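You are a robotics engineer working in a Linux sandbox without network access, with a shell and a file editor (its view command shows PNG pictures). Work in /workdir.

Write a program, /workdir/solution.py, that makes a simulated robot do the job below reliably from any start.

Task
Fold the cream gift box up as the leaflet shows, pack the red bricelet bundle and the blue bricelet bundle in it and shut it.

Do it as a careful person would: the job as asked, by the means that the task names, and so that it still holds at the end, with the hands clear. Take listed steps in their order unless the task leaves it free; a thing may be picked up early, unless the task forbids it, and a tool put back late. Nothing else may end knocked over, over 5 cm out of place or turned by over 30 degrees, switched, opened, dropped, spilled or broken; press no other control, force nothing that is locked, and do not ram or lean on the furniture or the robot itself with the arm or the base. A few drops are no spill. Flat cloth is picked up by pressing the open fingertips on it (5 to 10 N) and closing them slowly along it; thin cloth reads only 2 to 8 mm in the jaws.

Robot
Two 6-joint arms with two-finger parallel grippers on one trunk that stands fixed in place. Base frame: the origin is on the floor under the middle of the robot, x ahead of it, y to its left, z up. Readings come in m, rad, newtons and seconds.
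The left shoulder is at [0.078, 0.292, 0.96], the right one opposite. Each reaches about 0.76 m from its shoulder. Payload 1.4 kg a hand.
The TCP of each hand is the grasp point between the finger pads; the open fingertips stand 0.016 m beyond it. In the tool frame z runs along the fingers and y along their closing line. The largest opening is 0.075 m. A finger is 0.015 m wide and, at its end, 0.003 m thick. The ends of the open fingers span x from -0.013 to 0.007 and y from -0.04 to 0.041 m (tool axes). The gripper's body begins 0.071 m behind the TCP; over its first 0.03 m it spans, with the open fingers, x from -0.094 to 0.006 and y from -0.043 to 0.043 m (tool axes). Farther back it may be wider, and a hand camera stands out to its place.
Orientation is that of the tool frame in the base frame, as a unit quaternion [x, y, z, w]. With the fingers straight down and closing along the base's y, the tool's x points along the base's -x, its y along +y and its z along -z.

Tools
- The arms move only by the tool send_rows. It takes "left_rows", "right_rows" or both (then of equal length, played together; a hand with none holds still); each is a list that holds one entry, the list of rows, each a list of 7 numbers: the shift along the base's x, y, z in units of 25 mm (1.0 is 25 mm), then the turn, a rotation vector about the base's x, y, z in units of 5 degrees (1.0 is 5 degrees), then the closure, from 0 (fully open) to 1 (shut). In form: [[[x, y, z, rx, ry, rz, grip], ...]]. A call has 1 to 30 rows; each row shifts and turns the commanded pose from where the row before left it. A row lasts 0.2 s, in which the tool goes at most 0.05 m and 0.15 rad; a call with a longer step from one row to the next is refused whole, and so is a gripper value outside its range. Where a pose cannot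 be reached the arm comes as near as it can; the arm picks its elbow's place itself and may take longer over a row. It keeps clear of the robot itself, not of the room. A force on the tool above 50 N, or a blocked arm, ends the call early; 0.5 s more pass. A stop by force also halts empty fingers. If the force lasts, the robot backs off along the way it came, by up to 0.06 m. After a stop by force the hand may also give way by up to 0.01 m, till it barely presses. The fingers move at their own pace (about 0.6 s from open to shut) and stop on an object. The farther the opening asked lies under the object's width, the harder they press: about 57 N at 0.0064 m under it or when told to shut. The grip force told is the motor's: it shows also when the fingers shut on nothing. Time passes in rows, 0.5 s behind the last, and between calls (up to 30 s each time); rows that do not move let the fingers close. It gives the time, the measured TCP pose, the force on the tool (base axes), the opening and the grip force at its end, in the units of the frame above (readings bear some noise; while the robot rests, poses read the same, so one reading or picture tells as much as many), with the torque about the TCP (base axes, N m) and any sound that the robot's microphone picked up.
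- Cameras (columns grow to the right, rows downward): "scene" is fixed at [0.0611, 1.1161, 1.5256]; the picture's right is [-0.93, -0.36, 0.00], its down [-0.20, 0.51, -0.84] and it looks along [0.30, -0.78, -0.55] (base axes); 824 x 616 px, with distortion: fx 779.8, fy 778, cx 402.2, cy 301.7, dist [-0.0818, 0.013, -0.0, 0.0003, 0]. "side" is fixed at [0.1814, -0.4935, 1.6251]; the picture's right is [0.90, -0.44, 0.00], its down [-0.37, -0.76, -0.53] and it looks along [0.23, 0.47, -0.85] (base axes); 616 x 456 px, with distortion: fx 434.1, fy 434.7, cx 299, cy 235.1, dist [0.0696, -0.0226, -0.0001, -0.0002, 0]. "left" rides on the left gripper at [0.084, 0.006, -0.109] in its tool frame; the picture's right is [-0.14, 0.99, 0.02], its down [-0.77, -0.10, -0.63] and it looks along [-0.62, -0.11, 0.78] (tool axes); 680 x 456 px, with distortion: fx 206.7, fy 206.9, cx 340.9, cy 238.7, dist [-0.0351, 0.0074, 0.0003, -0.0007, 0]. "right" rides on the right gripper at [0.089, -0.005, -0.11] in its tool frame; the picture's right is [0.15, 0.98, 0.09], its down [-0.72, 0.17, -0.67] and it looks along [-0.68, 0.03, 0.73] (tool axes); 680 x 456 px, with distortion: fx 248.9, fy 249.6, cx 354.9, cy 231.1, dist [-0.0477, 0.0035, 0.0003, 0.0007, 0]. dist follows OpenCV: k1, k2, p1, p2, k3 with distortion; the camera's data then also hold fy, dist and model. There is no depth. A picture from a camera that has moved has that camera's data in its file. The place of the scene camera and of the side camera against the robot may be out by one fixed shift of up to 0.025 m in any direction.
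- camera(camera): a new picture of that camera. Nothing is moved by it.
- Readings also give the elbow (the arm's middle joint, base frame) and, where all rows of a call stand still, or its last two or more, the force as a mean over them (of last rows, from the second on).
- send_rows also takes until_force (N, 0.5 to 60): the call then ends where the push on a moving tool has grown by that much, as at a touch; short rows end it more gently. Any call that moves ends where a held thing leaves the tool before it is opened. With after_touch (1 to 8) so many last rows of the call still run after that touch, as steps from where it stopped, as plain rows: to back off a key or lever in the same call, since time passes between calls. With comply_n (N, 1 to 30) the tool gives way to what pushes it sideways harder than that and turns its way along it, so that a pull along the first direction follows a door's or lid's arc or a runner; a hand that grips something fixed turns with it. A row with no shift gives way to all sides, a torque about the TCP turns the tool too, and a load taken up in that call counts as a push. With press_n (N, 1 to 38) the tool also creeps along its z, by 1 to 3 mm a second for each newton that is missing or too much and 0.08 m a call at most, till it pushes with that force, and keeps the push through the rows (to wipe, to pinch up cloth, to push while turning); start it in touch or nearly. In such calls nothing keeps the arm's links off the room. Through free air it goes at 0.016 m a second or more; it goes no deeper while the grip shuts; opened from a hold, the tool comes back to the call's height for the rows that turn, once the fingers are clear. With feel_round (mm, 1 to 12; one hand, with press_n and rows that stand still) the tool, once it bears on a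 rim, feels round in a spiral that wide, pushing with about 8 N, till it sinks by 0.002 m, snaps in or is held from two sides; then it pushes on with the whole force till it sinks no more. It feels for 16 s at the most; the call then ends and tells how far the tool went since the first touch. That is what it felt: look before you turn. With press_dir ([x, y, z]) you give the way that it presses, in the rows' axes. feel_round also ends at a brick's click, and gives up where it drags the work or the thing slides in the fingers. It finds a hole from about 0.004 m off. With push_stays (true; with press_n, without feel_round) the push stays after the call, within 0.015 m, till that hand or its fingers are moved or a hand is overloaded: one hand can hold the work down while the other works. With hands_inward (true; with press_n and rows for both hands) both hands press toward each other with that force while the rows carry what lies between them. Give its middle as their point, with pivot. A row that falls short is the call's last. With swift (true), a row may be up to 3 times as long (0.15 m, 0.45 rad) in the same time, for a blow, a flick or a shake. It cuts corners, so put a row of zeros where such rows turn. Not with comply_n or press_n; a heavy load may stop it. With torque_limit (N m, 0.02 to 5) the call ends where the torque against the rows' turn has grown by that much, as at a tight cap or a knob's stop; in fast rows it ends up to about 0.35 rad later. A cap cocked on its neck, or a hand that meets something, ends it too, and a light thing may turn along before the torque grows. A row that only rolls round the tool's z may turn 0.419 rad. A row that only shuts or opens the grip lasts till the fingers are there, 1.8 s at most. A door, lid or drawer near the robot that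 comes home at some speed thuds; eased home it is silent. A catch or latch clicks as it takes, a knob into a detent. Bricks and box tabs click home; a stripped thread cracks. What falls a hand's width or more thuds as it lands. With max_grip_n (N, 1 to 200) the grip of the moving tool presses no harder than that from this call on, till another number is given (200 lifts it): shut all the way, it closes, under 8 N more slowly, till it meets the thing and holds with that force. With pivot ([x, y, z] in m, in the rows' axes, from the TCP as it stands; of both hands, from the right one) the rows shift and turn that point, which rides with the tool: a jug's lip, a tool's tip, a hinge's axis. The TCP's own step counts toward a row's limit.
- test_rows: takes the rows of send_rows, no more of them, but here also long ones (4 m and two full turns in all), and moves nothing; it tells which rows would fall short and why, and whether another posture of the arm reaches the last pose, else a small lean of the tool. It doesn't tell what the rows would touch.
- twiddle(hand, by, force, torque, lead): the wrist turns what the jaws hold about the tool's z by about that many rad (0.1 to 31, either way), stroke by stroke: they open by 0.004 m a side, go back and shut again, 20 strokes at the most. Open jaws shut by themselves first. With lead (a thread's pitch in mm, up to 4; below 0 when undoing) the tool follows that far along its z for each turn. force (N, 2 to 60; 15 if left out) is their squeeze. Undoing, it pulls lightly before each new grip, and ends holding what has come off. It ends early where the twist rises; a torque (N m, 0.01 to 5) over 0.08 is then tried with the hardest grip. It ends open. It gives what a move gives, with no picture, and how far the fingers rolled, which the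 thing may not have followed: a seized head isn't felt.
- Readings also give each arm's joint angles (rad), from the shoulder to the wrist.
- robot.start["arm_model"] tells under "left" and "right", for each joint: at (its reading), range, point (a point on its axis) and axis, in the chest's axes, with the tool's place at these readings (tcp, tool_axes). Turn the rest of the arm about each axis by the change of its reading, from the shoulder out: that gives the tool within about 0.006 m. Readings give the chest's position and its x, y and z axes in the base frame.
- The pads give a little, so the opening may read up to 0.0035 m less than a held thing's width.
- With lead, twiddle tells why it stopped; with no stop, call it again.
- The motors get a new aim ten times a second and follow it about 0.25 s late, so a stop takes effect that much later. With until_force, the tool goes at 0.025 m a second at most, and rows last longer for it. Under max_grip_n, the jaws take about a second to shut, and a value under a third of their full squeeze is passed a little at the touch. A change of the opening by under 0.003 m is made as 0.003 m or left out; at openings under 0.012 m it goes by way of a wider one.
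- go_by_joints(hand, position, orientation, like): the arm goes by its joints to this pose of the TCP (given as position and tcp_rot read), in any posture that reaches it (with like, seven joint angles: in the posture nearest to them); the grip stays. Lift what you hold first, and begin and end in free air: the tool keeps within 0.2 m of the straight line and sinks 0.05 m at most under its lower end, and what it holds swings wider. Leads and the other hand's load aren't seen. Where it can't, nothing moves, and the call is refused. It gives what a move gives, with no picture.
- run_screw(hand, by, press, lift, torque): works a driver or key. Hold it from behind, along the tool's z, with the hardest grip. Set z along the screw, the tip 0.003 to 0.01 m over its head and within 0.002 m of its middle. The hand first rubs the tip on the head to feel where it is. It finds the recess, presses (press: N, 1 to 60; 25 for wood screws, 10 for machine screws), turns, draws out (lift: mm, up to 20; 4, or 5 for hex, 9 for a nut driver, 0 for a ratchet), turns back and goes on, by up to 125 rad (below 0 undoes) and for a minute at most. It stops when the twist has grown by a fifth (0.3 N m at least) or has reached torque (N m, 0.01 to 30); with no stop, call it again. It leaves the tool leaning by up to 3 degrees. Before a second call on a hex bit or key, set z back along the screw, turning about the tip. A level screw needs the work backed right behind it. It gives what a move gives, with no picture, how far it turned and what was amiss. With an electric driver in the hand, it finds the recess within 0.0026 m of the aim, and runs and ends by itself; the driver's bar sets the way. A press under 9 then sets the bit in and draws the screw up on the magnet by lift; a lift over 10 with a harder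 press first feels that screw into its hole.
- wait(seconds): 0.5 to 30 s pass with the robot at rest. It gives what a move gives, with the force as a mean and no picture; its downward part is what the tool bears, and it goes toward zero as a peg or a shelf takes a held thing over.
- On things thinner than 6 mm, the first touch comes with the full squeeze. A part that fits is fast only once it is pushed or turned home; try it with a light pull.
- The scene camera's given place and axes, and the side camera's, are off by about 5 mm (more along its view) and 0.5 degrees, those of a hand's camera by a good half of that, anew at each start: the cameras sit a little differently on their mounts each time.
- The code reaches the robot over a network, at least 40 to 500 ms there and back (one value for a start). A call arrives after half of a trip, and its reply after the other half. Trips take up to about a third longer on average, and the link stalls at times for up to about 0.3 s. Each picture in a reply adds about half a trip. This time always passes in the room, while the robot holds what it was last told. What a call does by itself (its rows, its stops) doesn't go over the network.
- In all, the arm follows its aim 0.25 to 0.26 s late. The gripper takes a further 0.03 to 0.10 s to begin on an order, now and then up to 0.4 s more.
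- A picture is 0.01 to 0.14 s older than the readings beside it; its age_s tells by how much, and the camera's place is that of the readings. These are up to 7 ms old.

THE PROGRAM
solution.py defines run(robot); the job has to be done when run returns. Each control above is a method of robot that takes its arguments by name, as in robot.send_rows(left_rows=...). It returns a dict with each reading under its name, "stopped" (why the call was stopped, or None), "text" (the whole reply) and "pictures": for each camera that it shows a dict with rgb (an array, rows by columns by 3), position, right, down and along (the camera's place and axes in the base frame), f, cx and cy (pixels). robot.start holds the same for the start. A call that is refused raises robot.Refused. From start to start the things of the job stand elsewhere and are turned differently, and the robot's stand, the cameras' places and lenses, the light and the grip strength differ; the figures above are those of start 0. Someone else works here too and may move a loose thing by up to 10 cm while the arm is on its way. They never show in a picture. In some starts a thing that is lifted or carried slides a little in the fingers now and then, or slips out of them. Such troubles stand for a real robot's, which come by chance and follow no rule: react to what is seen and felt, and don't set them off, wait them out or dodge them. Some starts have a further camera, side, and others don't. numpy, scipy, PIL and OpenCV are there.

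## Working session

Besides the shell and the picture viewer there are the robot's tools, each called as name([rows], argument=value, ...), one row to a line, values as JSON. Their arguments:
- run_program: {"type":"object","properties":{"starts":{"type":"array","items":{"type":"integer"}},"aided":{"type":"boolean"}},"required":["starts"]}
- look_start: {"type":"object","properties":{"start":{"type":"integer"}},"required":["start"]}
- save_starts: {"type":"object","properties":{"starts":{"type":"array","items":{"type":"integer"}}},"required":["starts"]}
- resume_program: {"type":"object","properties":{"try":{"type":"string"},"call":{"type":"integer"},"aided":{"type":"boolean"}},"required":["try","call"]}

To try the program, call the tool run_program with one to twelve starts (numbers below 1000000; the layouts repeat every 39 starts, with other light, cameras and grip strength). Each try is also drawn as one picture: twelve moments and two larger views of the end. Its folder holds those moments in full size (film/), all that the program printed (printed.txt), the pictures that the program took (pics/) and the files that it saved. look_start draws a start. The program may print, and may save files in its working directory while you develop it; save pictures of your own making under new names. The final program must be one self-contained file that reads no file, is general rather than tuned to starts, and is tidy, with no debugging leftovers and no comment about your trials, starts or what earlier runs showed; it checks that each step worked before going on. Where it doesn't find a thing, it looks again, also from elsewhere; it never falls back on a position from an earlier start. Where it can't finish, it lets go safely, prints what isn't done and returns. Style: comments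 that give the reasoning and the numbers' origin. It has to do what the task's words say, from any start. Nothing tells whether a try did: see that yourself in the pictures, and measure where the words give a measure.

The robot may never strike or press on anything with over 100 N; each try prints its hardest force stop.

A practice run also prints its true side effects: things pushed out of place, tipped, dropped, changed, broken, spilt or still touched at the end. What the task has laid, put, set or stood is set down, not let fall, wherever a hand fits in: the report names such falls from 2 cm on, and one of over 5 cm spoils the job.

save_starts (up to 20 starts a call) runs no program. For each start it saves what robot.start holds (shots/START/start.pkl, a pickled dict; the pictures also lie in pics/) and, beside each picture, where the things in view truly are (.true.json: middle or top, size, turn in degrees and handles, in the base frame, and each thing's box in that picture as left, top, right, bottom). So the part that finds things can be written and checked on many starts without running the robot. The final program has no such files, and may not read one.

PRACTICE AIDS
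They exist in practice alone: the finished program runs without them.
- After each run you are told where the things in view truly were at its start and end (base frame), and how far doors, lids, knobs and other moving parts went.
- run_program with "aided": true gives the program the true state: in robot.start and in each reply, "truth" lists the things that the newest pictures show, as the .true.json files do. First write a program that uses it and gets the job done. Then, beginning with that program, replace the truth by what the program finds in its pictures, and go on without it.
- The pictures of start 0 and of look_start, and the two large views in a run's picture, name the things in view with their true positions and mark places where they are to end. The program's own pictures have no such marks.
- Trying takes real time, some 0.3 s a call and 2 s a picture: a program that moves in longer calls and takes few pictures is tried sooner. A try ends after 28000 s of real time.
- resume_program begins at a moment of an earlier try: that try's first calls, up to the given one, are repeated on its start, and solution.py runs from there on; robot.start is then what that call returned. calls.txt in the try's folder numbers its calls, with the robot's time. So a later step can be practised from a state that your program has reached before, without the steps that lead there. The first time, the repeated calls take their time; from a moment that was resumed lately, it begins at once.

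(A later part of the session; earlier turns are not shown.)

run_program(starts=[3,4,7,19,24,37], aided=true)

```text
start 3: the program ran to its end; ended at 2165 s after 1088 calls; force stops 0; side effects: none; picture: runs/089_start3/film.png
truly, at the start (base frame, m): cream gift box middle [0.289, -0.045, 0.745], turned -9.0 degrees; bricelet bundle middle [0.48, 0.352, 0.755], turned -79.0 degrees; cream gift box inside top [0.289, -0.044, 0.746], turned -9.0 degrees; bricelet bundle middle [0.455, -0.346, 0.755], turned -110.0 degrees; cream gift box back wall middle [0.307, 0.069, 0.745], turned to -0.0 degrees (shut 90.0, open 0.0); cream gift box lid middle [0.325, 0.178, 0.745], turned to 0.0 degrees (shut 90.0, open 0.0); cream gift box right back ear middle [0.407, 0.052, 0.745], turned to 0.0 degrees (shut 90.0, open 0.0); cream gift box left back ear middle [0.207, 0.085, 0.745], turned to 0.0 degrees (shut 90.0, open 0.0); cream gift box right lid wing middle [0.416, 0.167, 0.745], turned to 0.0 degrees (shut 90.0, open 0.0); cream gift box left lid wing middle [0.236, 0.196, 0.745], turned to 0.0 degrees (shut 90.0, open 0.0); cream gift box right side middle [0.389, -0.062, 0.745], turned to 0.0 degrees (shut 90.0, open 0.0); cream gift box left side middle [0.189, -0.029, 0.745], turned to 0.0 degrees (shut 90.0, open 0.0); cream gift box lid flap middle [0.342, 0.283, 0.745], turned to 0.0 degrees (shut 90.0, open 0.0); cream gift box front wall middle [0.27, -0.16, 0.745], turned to -0.0 degrees (shut 90.0, open 0.0); cream gift box right front ear middle [0.37, -0.176, 0.745], turned to -0.0 degrees (shut 90.0, open 0.0); cream gift box left front ear middle [0.17, -0.144, 0.745], turned to -0.0 degrees (shut 90.0, open 0.0)
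truly, at the end (base frame, m): cream gift box middle [0.375, -0.077, 0.745], turned -10.0 degrees; bricelet bundle middle [0.542, 0.317, 0.755], turned 165.0 degrees; cream gift box inside top [0.375, -0.075, 0.746], turned -10.0 degrees; bricelet bundle middle [0.495, -0.429, 0.755], turned -150.0 degrees; cream gift box left front ear middle [0.263, -0.168, 0.77], turned to -42.5 degrees (shut 90.0, open 0.0); cream gift box front wall middle [0.355, -0.191, 0.745], turned to 0.0 degrees (shut 90.0, open 0.0); cream gift box wall top middle [0.35, -0.218, 0.745], turned to -0.0 degrees (shut 90.0, open 0.0); cream gift box lid middle [0.413, 0.146, 0.745], turned to 0.0 degrees (shut 90.0, open 0.0); cream gift box inner wall middle [0.346, -0.245, 0.745], turned to -0.0 degrees (shut 90.0, open 0.0); cream gift box left side middle [0.3, -0.064, 0.769], turned to 93.5 degrees (shut 90.0, open 0.0); cream gift box back wall middle [0.395, 0.037, 0.745], turned to -0.0 degrees (shut 90.0, open 0.0); cream gift box right lid wing middle [0.504, 0.133, 0.745], turned to 0.1 degrees (shut 90.0, open 0.0); cream gift box left lid wing middle [0.324, 0.165, 0.745], turned to 0.0 degrees (shut 90.0, open 0.0); cream gift box left back ear middle [0.301, 0.045, 0.77], turned to -42.5 degrees (shut 90.0, open 0.0); cream gift box right front ear middle [0.454, -0.209, 0.745], turned to -0.0 degrees (shut 90.0, open 0.0); cream gift box lid flap middle [0.432, 0.25, 0.745], turned to 0.0 degrees (shut 90.0, open 0.0)
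truly, parts that move: cream gift box back wall turns from 90 (shut) to 0 (open) degrees: -0 at the start, -0 to -0 on the way, -0 at the end; cream gift box lid turns from 90 (shut) to 0 (open) degrees: 0 at the start, 0 to 0 on the way, 0 at the end; cream gift box right back ear turns from 90 (shut) to 0 (open) degrees: 0 at the start, 0 to 0 on the way, 0 at the end; cream gift box left back ear turns from 90 (shut) to 0 (open) degrees: 0 at the start, -78.2 to 0 on the way, -42.5 at the end; cream gift box right lid wing turns from 90 (shut) to 0 (open) degrees: 0 at the start, 0 to 0.1 on the way, 0.1 at the end; cream gift box left lid wing turns from 90 (shut) to 0 (open) degrees: 0 at the start, 0 to 0.1 on the way, 0 at the end; cream gift box right side turns from 90 (shut) to 0 (open) degrees: 0 at the start, 0 to 0 on the way, 0 at the end; cream gift box left side turns from 90 (shut) to 0 (open) degrees: 0 at the start, 0 to 160.8 on the way, 93.5 at the end
the near side wall up: the box does not slide to where it is needed
the near side wall up: the box does not slide to where it is needed
the near side wall up: the box does not slide to where it is needed
the far side wall up: the box does not slide to where it is needed
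the far side wall up: the box does not slide to where it is needed
the far side wall up: the box does not slide to where it is needed
the far side wall up: the box does not slide to where it is needed
STOP at 1

start 4: the program ran to its end; ended at 689 s after 344 calls; force stops 0; side effects: none; picture: runs/089_start4/film.png
truly, at the start (base frame, m): cream gift box middle [0.526, 0.209, 0.733], turned 124.0 degrees; bricelet bundle middle [0.449, 0.43, 0.744], turned -139.0 degrees; cream gift box inside top [0.525, 0.208, 0.735], turned 124.0 degrees; bricelet bundle middle [0.575, -0.292, 0.744], turned -153.0 degrees; cream gift box right side middle [0.463, 0.302, 0.733], turned to 0.0 degrees (shut 90.0, open 0.0); cream gift box right back ear middle [0.37, 0.239, 0.733], turned to 0.0 degrees (shut 90.0, open 0.0); cream gift box right front ear middle [0.557, 0.366, 0.733], turned to -0.0 degrees (shut 90.0, open 0.0); cream gift box back wall middle [0.433, 0.145, 0.733], turned to -0.0 degrees (shut 90.0, open 0.0); cream gift box right lid wing middle [0.283, 0.168, 0.733], turned to 0.0 degrees (shut 90.0, open 0.0); cream gift box front wall middle [0.619, 0.272, 0.733], turned to -0.0 degrees (shut 90.0, open 0.0); cream gift box lid middle [0.344, 0.085, 0.733], turned to -0.0 degrees (shut 90.0, open 0.0); cream gift box wall top middle [0.644, 0.289, 0.733], turned to 0.0 degrees (shut 90.0, open 0.0); cream gift box inner wall middle [0.667, 0.305, 0.733], turned to 0.0 degrees (shut 90.0, open 0.0); cream gift box left side middle [0.589, 0.116, 0.733], turned to -0.0 degrees (shut 90.0, open 0.0); cream gift box left back ear middle [0.497, 0.053, 0.733], turned to 0.0 degrees (shut 90.0, open 0.0); cream gift box lid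 flap middle [0.259, 0.027, 0.733], turned to -0.0 degrees (shut 90.0, open 0.0)
truly, at the end (base frame, m): cream gift box middle [0.418, 0.265, 0.733], turned -170.0 degrees; bricelet bundle middle [0.44, 0.566, 0.744], turned -165.0 degrees; cream gift box inside top [0.418, 0.263, 0.735], turned -170.0 degrees; bricelet bundle middle [0.462, -0.556, 0.744], turned -179.0 degrees; cream gift box right back ear middle [0.375, 0.174, 0.759], turned to 92.6 degrees (shut 90.0, open 0.0); cream gift box lid middle [0.455, 0.047, 0.733], turned to 0.0 degrees (shut 90.0, open 0.0); cream gift box back wall middle [0.437, 0.153, 0.733], turned to -0.0 degrees (shut 90.0, open 0.0); cream gift box lid flap middle [0.472, -0.054, 0.733], turned to 0.0 degrees (shut 90.0, open 0.0); cream gift box right lid wing middle [0.354, 0.027, 0.733], turned to 0.1 degrees (shut 90.0, open 0.0); cream gift box right side middle [0.333, 0.25, 0.759], turned to 90.4 degrees (shut 90.0, open 0.0); cream gift box left lid wing middle [0.556, 0.061, 0.733], turned to 0.1 degrees (shut 90.0, open 0.0); cream gift box left back ear middle [0.489, 0.193, 0.759], turned to 90.9 degrees (shut 90.0, open 0.0); cream gift box left side middle [0.504, 0.279, 0.759], turned to 89.4 degrees (shut 90.0, open 0.0); cream gift box right front ear middle [0.296, 0.352, 0.759], turned to -40.2 degrees (shut 90.0, open 0.0); cream gift box front wall middle [0.4, 0.376, 0.733], turned to 0.0 degrees (shut 90.0, open 0.0); cream gift box wall top middle [0.395, 0.405, 0.733], turned to 0.0 degrees (shut 90.0, open 0.0)
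truly, parts that move: cream gift box right side turns from 90 (shut) to 0 (open) degrees: 0 at the start, 0 to 160.3 on the way, 90.4 at the end; cream gift box right back ear turns from 90 (shut) to 0 (open) degrees: 0 at the start, -76.4 to 164 on the way, 92.6 at the end; cream gift box right front ear turns from 90 (shut) to 0 (open) degrees: -0 at the start, -76.4 to -0 on the way, -40.2 at the end; cream gift box back wall turns from 90 (shut) to 0 (open) degrees: -0 at the start, -0.1 to 0.5 on the way, -0 at the end; cream gift box right lid wing turns from 90 (shut) to 0 (open) degrees: 0 at the start, 0 to 0.1 on the way, 0.1 at the end; cream gift box front wall turns from 90 (shut) to 0 (open) degrees: -0 at the start, -0 to 0.1 on the way, 0 at the end; cream gift box lid turns from 90 (shut) to 0 (open) degrees: -0 at the start, -0 to 0.1 on the way, 0 at the end; cream gift box wall top turns from 90 (shut) to 0 (open) degrees: 0 at the start, 0 to 0.1 on the way, 0 at the end
the far side wall up: not yet as it should be
a back ear in: not yet as it should be
a back ear in: the jaws closed to 0.0 mm
a back ear in: the jaws closed to 0.0 mm
a back ear in: the jaws closed to 0.0 mm
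STOP at 3

start 7: the program ran to its end; ended at 973 s after 464 calls; force stops 0; side effects: none; picture: runs/089_start7/film.png
truly, at the start (base frame, m): cream gift box middle [0.36, 0.032, 0.745], turned 37.0 degrees; bricelet bundle middle [0.241, 0.45, 0.756], turned -22.0 degrees; cream gift box inside top [0.359, 0.034, 0.747], turned 37.0 degrees; bricelet bundle middle [0.361, -0.273, 0.756], turned 41.0 degrees; cream gift box left front ear middle [0.347, -0.125, 0.745], turned to -0.0 degrees (shut 90.0, open 0.0); cream gift box left side middle [0.276, -0.032, 0.745], turned to 0.0 degrees (shut 90.0, open 0.0); cream gift box right back ear middle [0.374, 0.188, 0.745], turned to 0.0 degrees (shut 90.0, open 0.0); cream gift box front wall middle [0.431, -0.06, 0.745], turned to -0.0 degrees (shut 90.0, open 0.0); cream gift box right lid wing middle [0.297, 0.273, 0.745], turned to 0.0 degrees (shut 90.0, open 0.0); cream gift box wall top middle [0.448, -0.082, 0.745], turned to -0.0 degrees (shut 90.0, open 0.0); cream gift box back wall middle [0.29, 0.124, 0.745], turned to -0.0 degrees (shut 90.0, open 0.0); cream gift box inner wall middle [0.465, -0.104, 0.745], turned to 0.0 degrees (shut 90.0, open 0.0); cream gift box lid middle [0.223, 0.212, 0.745], turned to -0.0 degrees (shut 90.0, open 0.0); cream gift box left back ear middle [0.206, 0.059, 0.745], turned to 0.0 degrees (shut 90.0, open 0.0); cream gift box right side middle [0.445, 0.097, 0.745], turned to -0.0 degrees (shut 90.0, open 0.0); cream gift box right front ear middle [0.515, 0.004, 0.745], turned to -0.0 degrees (shut 90.0, open 0.0)
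truly, at the end (base frame, m): cream gift box middle [0.398, -0.024, 0.745], turned 2.0 degrees; bricelet bundle middle [0.232, 0.426, 0.756], turned -16.0 degrees; cream gift box inside top [0.398, -0.022, 0.747], turned 2.0 degrees; bricelet bundle middle [0.413, -0.477, 0.756], turned 30.0 degrees; cream gift box wall top middle [0.402, -0.112, 0.796], turned to 80.2 degrees (shut 90.0, open 0.0); cream gift box front wall middle [0.402, -0.115, 0.77], turned to 89.5 degrees (shut 90.0, open 0.0); cream gift box inner wall middle [0.402, -0.108, 0.772], turned to 98.9 degrees (shut 90.0, open 0.0); cream gift box left front ear middle [0.35, -0.114, 0.77], turned to 89.6 degrees (shut 90.0, open 0.0); cream gift box right front ear middle [0.453, -0.11, 0.77], turned to 89.6 degrees (shut 90.0, open 0.0); cream gift box left side middle [0.318, -0.027, 0.77], turned to 90.1 degrees (shut 90.0, open 0.0); cream gift box right side middle [0.479, -0.021, 0.77], turned to 90.2 degrees (shut 90.0, open 0.0); cream gift box left back ear middle [0.342, 0.06, 0.77], turned to 92.7 degrees (shut 90.0, open 0.0); cream gift box right back ear middle [0.448, 0.065, 0.77], turned to 90.6 degrees (shut 90.0, open 0.0); cream gift box lid flap middle [0.386, 0.3, 0.761], turned to 52.3 degrees (shut 90.0, open 0.0); cream gift box back wall middle [0.394, 0.092, 0.745], turned to 0.5 degrees (shut 90.0, open 0.0); cream gift box left lid wing middle [0.316, 0.203, 0.765], turned to 99.7 degrees (shut 90.0, open 0.0)
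truly, parts that move: cream gift box left front ear turns from 90 (shut) to 0 (open) degrees: -0 at the start, -77.7 to 165.2 on the way, 89.6 at the end; cream gift box left side turns from 90 (shut) to 0 (open) degrees: 0 at the start, 0 to 160.7 on the way, 90.1 at the end; cream gift box right back ear turns from 90 (shut) to 0 (open) degrees: 0 at the start, -76.6 to 160.4 on the way, 90.6 at the end; cream gift box front wall turns from 90 (shut) to 0 (open) degrees: -0 at the start, -0 to 90.7 on the way, 89.5 at the end; cream gift box right lid wing turns from 90 (shut) to 0 (open) degrees: 0 at the start, 0 to 172 on the way, 99.8 at the end; cream gift box wall top turns from 90 (shut) to 0 (open) degrees: -0 at the start, -0 to 98.5 on the way, 80.2 at the end; cream gift box back wall turns from 90 (shut) to 0 (open) degrees: -0 at the start, -4.6 to 7.6 on the way, 0.5 at the end; cream gift box inner wall turns from 90 (shut) to 0 (open) degrees: 0 at the start, 0 to 108.5 on the way, 98.9 at the end
   HEARD 281 click, click
the lid's far wing in: not yet as it should be
   !! ["left hw 7 (row 7: the arm would meet the robot's body; short by 0.008 m and 0.0 rad)"]
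the red bundle packed: left hand out of reach, approached as far as the arm can: row 7 (row 7: the arm would meet the robot's body; short by 0.008 m and 0.0 rad)
   !! ["left hw 3 (row 3: the arm would meet the robot's body; short by 0.004 m and 0.0 rad)"]
the red bundle packed: left hand out of reach, approached as far as the arm can: row 3 (row 3: the arm would meet the robot's body; short by 0.004 m and 0.0 rad)
   !! ["left hw 4 (row 4: the arm would meet the robot's body; short by 0.009 m and 0.0 rad)"]
the red bundle packed: left hand out of reach, approached as far as the arm can: row 4 (row 4: the arm would meet the robot's body; short by 0.009 m and 0.0 rad)
   !! ["left hw 3 (row 3: the arm would meet the robot's body; short by 0.005 m and 0.0 rad)"]
the red bundle packed: left hand out of reach, approached as far as the arm can: row 3 (row 3: the arm would meet the robot's body; short by 0.005 m and 0.0 rad)
STOP at 12

start 19: the program ran to its end; ended at 1498 s after 795 calls; force stops 0; side effects: none; picture: runs/089_start19/film.png
truly, at the start (base frame, m): cream gift box middle [0.347, -0.043, 0.74], turned -139.0 degrees; bricelet bundle middle [0.333, 0.234, 0.751], turned 18.0 degrees; cream gift box inside top [0.348, -0.044, 0.741], turned -139.0 degrees; bricelet bundle middle [0.354, -0.353, 0.751], turned 126.0 degrees; cream gift box wall top middle [0.254, 0.063, 0.74], turned to -0.0 degrees (shut 90.0, open 0.0); cream gift box front wall middle [0.272, 0.042, 0.74], turned to -0.0 degrees (shut 90.0, open 0.0); cream gift box inner wall middle [0.236, 0.083, 0.74], turned to 0.0 degrees (shut 90.0, open 0.0); cream gift box right back ear middle [0.34, -0.199, 0.74], turned to 0.0 degrees (shut 90.0, open 0.0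); cream gift box left front ear middle [0.352, 0.115, 0.74], turned to -0.0 degrees (shut 90.0, open 0.0); cream gift box right front ear middle [0.19, -0.028, 0.74], turned to -0.0 degrees (shut 90.0, open 0.0); cream gift box right lid wing middle [0.421, -0.276, 0.74], turned to 0.0 degrees (shut 90.0, open 0.0); cream gift box right side middle [0.266, -0.115, 0.74], turned to 0.0 degrees (shut 90.0, open 0.0); cream gift box back wall middle [0.422, -0.128, 0.74], turned to -0.0 degrees (shut 90.0, open 0.0); cream gift box left side middle [0.429, 0.028, 0.74], turned to 0.0 degrees (shut 90.0, open 0.0); cream gift box lid middle [0.493, -0.209, 0.74], turned to 0.0 degrees (shut 90.0, open 0.0); cream gift box lid flap middle [0.561, -0.287, 0.74], turned to 0.0 degrees (shut 90.0, open 0.0)
truly, at the end (base frame, m): cream gift box middle [0.4, 0.082, 0.74], turned -180.0 degrees; bricelet bundle middle [0.28, 0.437, 0.751], turned 15.0 degrees; cream gift box inside top [0.4, 0.08, 0.742], turned -180.0 degrees; bricelet bundle middle [0.348, -0.514, 0.751], turned -179.0 degrees; cream gift box front wall middle [0.399, 0.195, 0.74], turned to 0.0 degrees (shut 90.0, open 0.0); cream gift box right front ear middle [0.297, 0.189, 0.765], turned to -42.5 degrees (shut 90.0, open 0.0); cream gift box wall top middle [0.399, 0.223, 0.74], turned to -0.0 degrees (shut 90.0, open 0.0); cream gift box lid middle [0.4, -0.139, 0.74], turned to 0.0 degrees (shut 90.0, open 0.0); cream gift box left front ear middle [0.502, 0.189, 0.766], turned to -44.5 degrees (shut 90.0, open 0.0); cream gift box inner wall middle [0.399, 0.25, 0.74], turned to -0.0 degrees (shut 90.0, open 0.0); cream gift box right side middle [0.317, 0.082, 0.764], turned to 93.3 degrees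 (shut 90.0, open 0.0); cream gift box left side middle [0.481, 0.082, 0.764], turned to 95.5 degrees (shut 90.0, open 0.0); cream gift box back wall middle [0.4, -0.031, 0.74], turned to -0.0 degrees (shut 90.0, open 0.0); cream gift box right lid wing middle [0.302, -0.143, 0.74], turned to 0.0 degrees (shut 90.0, open 0.0); cream gift box left lid wing middle [0.499, -0.142, 0.74], turned to 0.0 degrees (shut 90.0, open 0.0); cream gift box right back ear middle [0.299, -0.024, 0.765], turned to -42.5 degrees (shut 90.0, open 0.0)
truly, parts that move: cream gift box wall top turns from 90 (shut) to 0 (open) degrees: -0 at the start, -0 to -0 on the way, -0 at the end; cream gift box front wall turns from 90 (shut) to 0 (open) degrees: -0 at the start, -0 to 0.1 on the way, 0 at the end; cream gift box inner wall turns from 90 (shut) to 0 (open) degrees: 0 at the start, 0 to 0 on the way, -0 at the end; cream gift box right back ear turns from 90 (shut) to 0 (open) degrees: 0 at the start, -78 to 0 on the way, -42.5 at the end; cream gift box left front ear turns from 90 (shut) to 0 (open) degrees: -0 at the start, -78.9 to -0 on the way, -44.5 at the end; cream gift box right front ear turns from 90 (shut) to 0 (open) degrees: -0 at the start, -78.1 to -0 on the way, -42.5 at the end; cream gift box right lid wing turns from 90 (shut) to 0 (open) degrees: 0 at the start, 0 to 0 on the way, 0 at the end; cream gift box right side turns from 90 (shut) to 0 (open) degrees: 0 at the start, 0 to 160.7 on the way, 93.3 at the end
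the far side wall up: not yet as it should be
a back ear in: the box does not slide to where it is needed
a back ear in: the box does not slide to where it is needed
a back ear in: the box does not slide to where it is needed
a back ear in: the box does not slide to where it is needed
STOP at 2

start 24: the program ran to its end; ended at 720 s after 342 calls; force stops 0; side effects: none; picture: runs/089_start24/film.png
truly, at the start (base frame, m): cream gift box middle [0.555, 0.071, 0.738], turned 41.0 degrees; bricelet bundle middle [0.562, -0.37, 0.749], turned -112.0 degrees; cream gift box inside top [0.553, 0.073, 0.74], turned 41.0 degrees; bricelet bundle middle [0.497, 0.44, 0.749], turned -125.0 degrees; cream gift box left lid wing middle [0.34, 0.186, 0.738], turned to 0.0 degrees (shut 90.0, open 0.0); cream gift box lid middle [0.408, 0.24, 0.738], turned to 0.0 degrees (shut 90.0, open 0.0); cream gift box lid flap middle [0.339, 0.319, 0.738], turned to 0.0 degrees (shut 90.0, open 0.0); cream gift box left back ear middle [0.407, 0.094, 0.738], turned to 0.0 degrees (shut 90.0, open 0.0); cream gift box back wall middle [0.479, 0.158, 0.738], turned to -0.0 degrees (shut 90.0, open 0.0); cream gift box right lid wing middle [0.471, 0.3, 0.738], turned to 0.0 degrees (shut 90.0, open 0.0); cream gift box right back ear middle [0.553, 0.221, 0.738], turned to 0.0 degrees (shut 90.0, open 0.0); cream gift box left side middle [0.482, 0.008, 0.738], turned to 0.0 degrees (shut 90.0, open 0.0); cream gift box right side middle [0.628, 0.135, 0.738], turned to 0.0 degrees (shut 90.0, open 0.0); cream gift box left front ear middle [0.557, -0.079, 0.738], turned to -0.0 degrees (shut 90.0, open 0.0); cream gift box front wall middle [0.63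, -0.015, 0.738], turned to -0.0 degrees (shut 90.0, open 0.0)
truly, at the end (base frame, m): cream gift box middle [0.445, -0.109, 0.739], turned 3.0 degrees; bricelet bundle middle [0.464, -0.554, 0.749], turned 31.0 degrees; cream gift box inside top [0.445, -0.108, 0.74], turned 3.0 degrees; bricelet bundle middle [0.444, 0.582, 0.749], turned -165.0 degrees; cream gift box left front ear middle [0.404, -0.199, 0.761], turned to 93.6 degrees (shut 90.0, open 0.0); cream gift box lid middle [0.432, 0.114, 0.738], turned to 0.9 degrees (shut 90.0, open 0.0); cream gift box wall top middle [0.454, -0.25, 0.738], turned to -0.0 degrees (shut 90.0, open 0.0); cream gift box front wall middle [0.452, -0.224, 0.738], turned to 0.3 degrees (shut 90.0, open 0.0); cream gift box inner wall middle [0.456, -0.275, 0.738], turned to -0.0 degrees (shut 90.0, open 0.0); cream gift box left lid wing middle [0.345, 0.112, 0.738], turned to 0.1 degrees (shut 90.0, open 0.0); cream gift box right lid wing middle [0.518, 0.123, 0.738], turned to 0.1 degrees (shut 90.0, open 0.0); cream gift box lid flap middle [0.426, 0.219, 0.738], turned to 0.0 degrees (shut 90.0, open 0.0); cream gift box left side middle [0.372, -0.114, 0.761], turned to 90.2 degrees (shut 90.0, open 0.0); cream gift box back wall middle [0.439, 0.005, 0.739], turned to -1.2 degrees (shut 90.0, open 0.0); cream gift box left back ear middle [0.392, -0.025, 0.761], turned to 92.8 degrees (shut 90.0, open 0.0); cream gift box right back ear middle [0.489, -0.019, 0.762], turned to 91.1 degrees (shut 90.0, open 0.0)
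truly, parts that move: cream gift box left lid wing turns from 90 (shut) to 0 (open) degrees: 0 at the start, 0 to 0.1 on the way, 0.1 at the end; cream gift box lid turns from 90 (shut) to 0 (open) degrees: 0 at the start, 0 to 1 on the way, 0.9 at the end; cream gift box lid flap turns from 90 (shut) to 0 (open) degrees: 0 at the start, 0 to 0 on the way, 0 at the end; cream gift box left back ear turns from 90 (shut) to 0 (open) degrees: 0 at the start, -77.8 to 164.8 on the way, 92.8 at the end; cream gift box back wall turns from 90 (shut) to 0 (open) degrees: -0 at the start, -1.3 to 0.7 on the way, -1.2 at the end; cream gift box right lid wing turns from 90 (shut) to 0 (open) degrees: 0 at the start, 0 to 0.1 on the way, 0.1 at the end; cream gift box right back ear turns from 90 (shut) to 0 (open) degrees: 0 at the start, -77.3 to 161.2 on the way, 91.1 at the end; cream gift box left side turns from 90 (shut) to 0 (open) degrees: 0 at the start, 0 to 160.4 on the way, 90.2 at the end
the near side wall up: the finger slips off the panel's edge
a front ear in: not yet as it should be
a front ear in: the jaws closed to 0.0 mm
a front ear in: the jaws closed to 0.0 mm
a front ear in: the jaws closed to 0.0 mm
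STOP at 4

start 37: the program ran to its end; ended at 604 s after 255 calls; force stops 0; side effects: none; picture: runs/089_start37/film.png
truly, at the start (base frame, m): cream gift box middle [0.501, -0.181, 0.735], turned -23.0 degrees; bricelet bundle middle [0.681, 0.257, 0.746], turned -63.0 degrees; cream gift box inside top [0.502, -0.18, 0.736], turned -23.0 degrees; bricelet bundle middle [0.357, -0.474, 0.746], turned 97.0 degrees; cream gift box inner wall middle [0.437, -0.331, 0.735], turned to -0.0 degrees (shut 90.0, open 0.0); cream gift box wall top middle [0.447, -0.307, 0.735], turned to -0.0 degrees (shut 90.0, open 0.0); cream gift box left front ear middle [0.357, -0.243, 0.735], turned to -0.0 degrees (shut 90.0, open 0.0); cream gift box front wall middle [0.458, -0.283, 0.735], turned to -0.0 degrees (shut 90.0, open 0.0); cream gift box left back ear middle [0.445, -0.039, 0.735], turned to 0.0 degrees (shut 90.0, open 0.0); cream gift box right front ear middle [0.555, -0.328, 0.735], turned to -0.0 degrees (shut 90.0, open 0.0); cream gift box left side middle [0.402, -0.139, 0.735], turned to 0.0 degrees (shut 90.0, open 0.0); cream gift box left lid wing middle [0.497, 0.057, 0.735], turned to 0.0 degrees (shut 90.0, open 0.0); cream gift box right side middle [0.6, -0.224, 0.735], turned to 0.0 degrees (shut 90.0, open 0.0); cream gift box back wall middle [0.544, -0.08, 0.735], turned to -0.0 degrees (shut 90.0, open 0.0); cream gift box lid middle [0.585, 0.016, 0.735], turned to 0.0 degrees (shut 90.0, open 0.0); cream gift box right back ear middle [0.643, -0.123, 0.735], turned to 0.0 degrees (shut 90.0, open 0.0)
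truly, at the end (base frame, m): cream gift box middle [0.444, 0.056, 0.735], turned 7.0 degrees; bricelet bundle middle [0.681, 0.257, 0.746], turned -63.0 degrees; cream gift box inside top [0.444, 0.057, 0.736], turned 7.0 degrees; bricelet bundle middle [0.357, -0.474, 0.746], turned 97.0 degrees; cream gift box left side middle [0.338, 0.043, 0.735], turned to 0.0 degrees (shut 90.0, open 0.0); cream gift box right side middle [0.551, 0.069, 0.735], turned to 0.1 degrees (shut 90.0, open 0.0); cream gift box back wall middle [0.431, 0.165, 0.735], turned to -0.0 degrees (shut 90.0, open 0.0); cream gift box left front ear middle [0.351, -0.07, 0.735], turned to 0.1 degrees (shut 90.0, open 0.0); cream gift box right back ear middle [0.538, 0.177, 0.735], turned to 0.1 degrees (shut 90.0, open 0.0); cream gift box front wall middle [0.458, -0.054, 0.735], turned to 0.2 degrees (shut 90.0, open 0.0); cream gift box wall top middle [0.461, -0.08, 0.735], turned to 0.1 degrees (shut 90.0, open 0.0); cream gift box left back ear middle [0.325, 0.151, 0.735], turned to 0.1 degrees (shut 90.0, open 0.0); cream gift box inner wall middle [0.464, -0.106, 0.735], turned to -0.0 degrees (shut 90.0, open 0.0); cream gift box right front ear middle [0.565, -0.044, 0.735], turned to 0.0 degrees (shut 90.0, open 0.0); cream gift box lid middle [0.419, 0.269, 0.735], turned to -0.0 degrees (shut 90.0, open 0.0); cream gift box right lid wing middle [0.515, 0.284, 0.735], turned to 0.0 degrees (shut 90.0, open 0.0)
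truly, parts that move: cream gift box inner wall turns from 90 (shut) to 0 (open) degrees: -0 at the start, -0 to -0 on the way, -0 at the end; cream gift box wall top turns from 90 (shut) to 0 (open) degrees: -0 at the start, -0 to 0.1 on the way, 0.1 at the end; cream gift box left front ear turns from 90 (shut) to 0 (open) degrees: -0 at the start, -0 to 0.1 on the way, 0.1 at the end; cream gift box front wall turns from 90 (shut) to 0 (open) degrees: -0 at the start, -0 to 0.2 on the way, 0.2 at the end; cream gift box left back ear turns from 90 (shut) to 0 (open) degrees: 0 at the start, 0 to 0.1 on the way, 0.1 at the end; cream gift box right front ear turns from 90 (shut) to 0 (open) degrees: -0 at the start, -0 to 0.1 on the way, 0 at the end; cream gift box left side turns from 90 (shut) to 0 (open) degrees: 0 at the start, 0 to 14.1 on the way, 0 at the end; cream gift box left lid wing turns from 90 (shut) to 0 (open) degrees: 0 at the start, 0 to 0 on the way, 0 at the end
the near side wall up: the finger slips off the panel's edge
the near side wall up: the finger slips off the panel's edge
the near side wall up: the finger slips off the panel's edge
the near side wall up: the finger slips off the panel's edge
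STOP at 0
```

```bash
cd /workdir; python3 tmp/sum.py 089
```

```text
089_start19 166,176,49 167,177 1,0,-1 1,-1,0 [0#72] grip48.3 . grip48.6 . . s49 nW96/94 nFE-40/-43 nBE-45/-43 [1#159] . s47 fW92/93 fFE-5/-42 fBE-40/-42 !!NY fW92 fFE-5 fBE-40 fW94/96 fFE-5/-44 fBE-45/-45 [2#235] . . . . . . . . . . . . !!the box does not slide to where it is needed fBE-45 . . . . . . . . . fixstep . . . !!the box does not slide to where it is needed fBE-45 . . . . . . . . . . . . !!the box does not slide to where it is needed fBE-45 . . . . . fixstep . . . . fixstep . . . !!the box does not slide to where it is needed !!>> STOP at 2 
089_start24 148,184,46 148,184 4,-1,1 2,0,0 [0#72] grip48.5 . . s130 s83 s89 !!the finger slips off the panel's edge nW44/44 nFE0 nBE0 nW94/93 nFE-40/-42 nBE-45/-42 [1#164] grip48.5 . . . s48 fW92/93 fFE-40/-41 fBE-40/-41 [2#247] fBE90/91 [3#262] nBE96/93 [4#277] . nFE-6/94 !!NY nFE-3 !!the jaws closed to 0.0 mm nFE-3 !!the jaws closed to 0.0 mm nFE-3 !!the jaws closed to 0.0 mm !!>> STOP at 4 
089_start3 153,182,49 154,183 3,1,-1 1,-4,1 [0#72] grip48.6 . grip48.6 . . . . . . . . . . fixstep . !!the box does not slide to where it is needed nW0 nFE0 nBE0 grip48.6 . . . . . . . . . . . . !!the box does not slide to where it is needed nW0 nFE0 nBE0 grip48.6 fixstep . . . . . . . . . . . . !!the box does not slide to where it is needed nW0 nFE0 nBE0 grip48.6 . . . . s47 nW94/94 nFE-40/-43 nBE-45/-43 [1#571] grip48.6 . . . . . . fixstep . . . . . . !!the box does not slide to where it is needed fW0 fFE0 fBE0 . . . . . fixstep . . . . . . . !!the box does not slide to where it is needed fW0 fFE-5 fBE0 . . . . . . fixstep . . . . . . !!the box does not slide to where it is needed fixstep fW0 fFE0 fBE0 . . . . . . . . . . . . !!the box does not slide to where it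 is needed !!>> STOP at 1 
089_start37 167,172,47 169,173 13,-1,-4 2,1,0 [0#72] . s130 s136 s137 !!the finger slips off the panel's edge nW0 nFE0 nBE0 . s131 s134 s135 !!the finger slips off the panel's edge nW0 nFE0 nBE0 . s130 s136 s137 !!the finger slips off the panel's edge nW0 nFE0 nBE-5 . s132 s135 s134 !!the finger slips off the panel's edge !!>> STOP at 0 
089_start4 172,173,53 173,173 0,-2,0 3,-1,0 [0#72] grip48.5 . . . s131 s67 nW90/93 nFE-40/-40 nBE-35/-40 [1#169] grip48.7 . . . s47 fW116/93 fFE-5/-41 fBE0/-41 !!NY fW116 fFE-15 fBE0 fW94/96 fFE-40/-44 fBE-40/-44 [2#275] fBE90/91 [3#290] nBE0/93 !!NY nBE0 !!the jaws closed to 0.0 mm nBE0 !!the jaws closed to 0.0 mm nBE0 !!the jaws closed to 0.0 mm !!>> STOP at 3 
089_start7 161,183,50 161,181 0,2,0 2,-1,0 [0#72] grip48.5 . . s51 nW94/93 nFE-40/-42 nBE-45/-42 [1#136] . s48 fW92/92 fFE-40/-40 fBE-45/-40 [2#185] fBE93/91 [3#199] nBE99/93 [4#213] nFE93/93 [5#227] fFE93/92 [6#241] front48/51 rim57/52 [7#265] slip14 click slip22 . [8#290] back15/8 lid-12 flap24/17 [9#307] flap60/53 [10#323] s51 nG108/100 [11#361] . s59 fG88/100 !!NY fG90 [12#414] !!left (row 7: the arm would meet the robot's body; short by 0.008 !!>> t(row 7: the arm would meet the robot's body; short by 0.008 fixstep fixstep . !!left (row 3: the arm would meet the robot's body; short by 0.004 !!>> t(row 3: the arm would meet the robot's body; short by 0.004 fixstep fixstep . !!left (row 4: the arm would meet the robot's body; short by 0.009 !!>> t(row 4: the arm would meet the robot's body; short by 0.009 fixstep fixstep . !!left (row 3: the arm would meet the robot's body; short by 0.005 !!>> t(row 3: the arm would meet the robot's body; short by 0.005 fixstep fixstep !!>> STOP at 12 
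```

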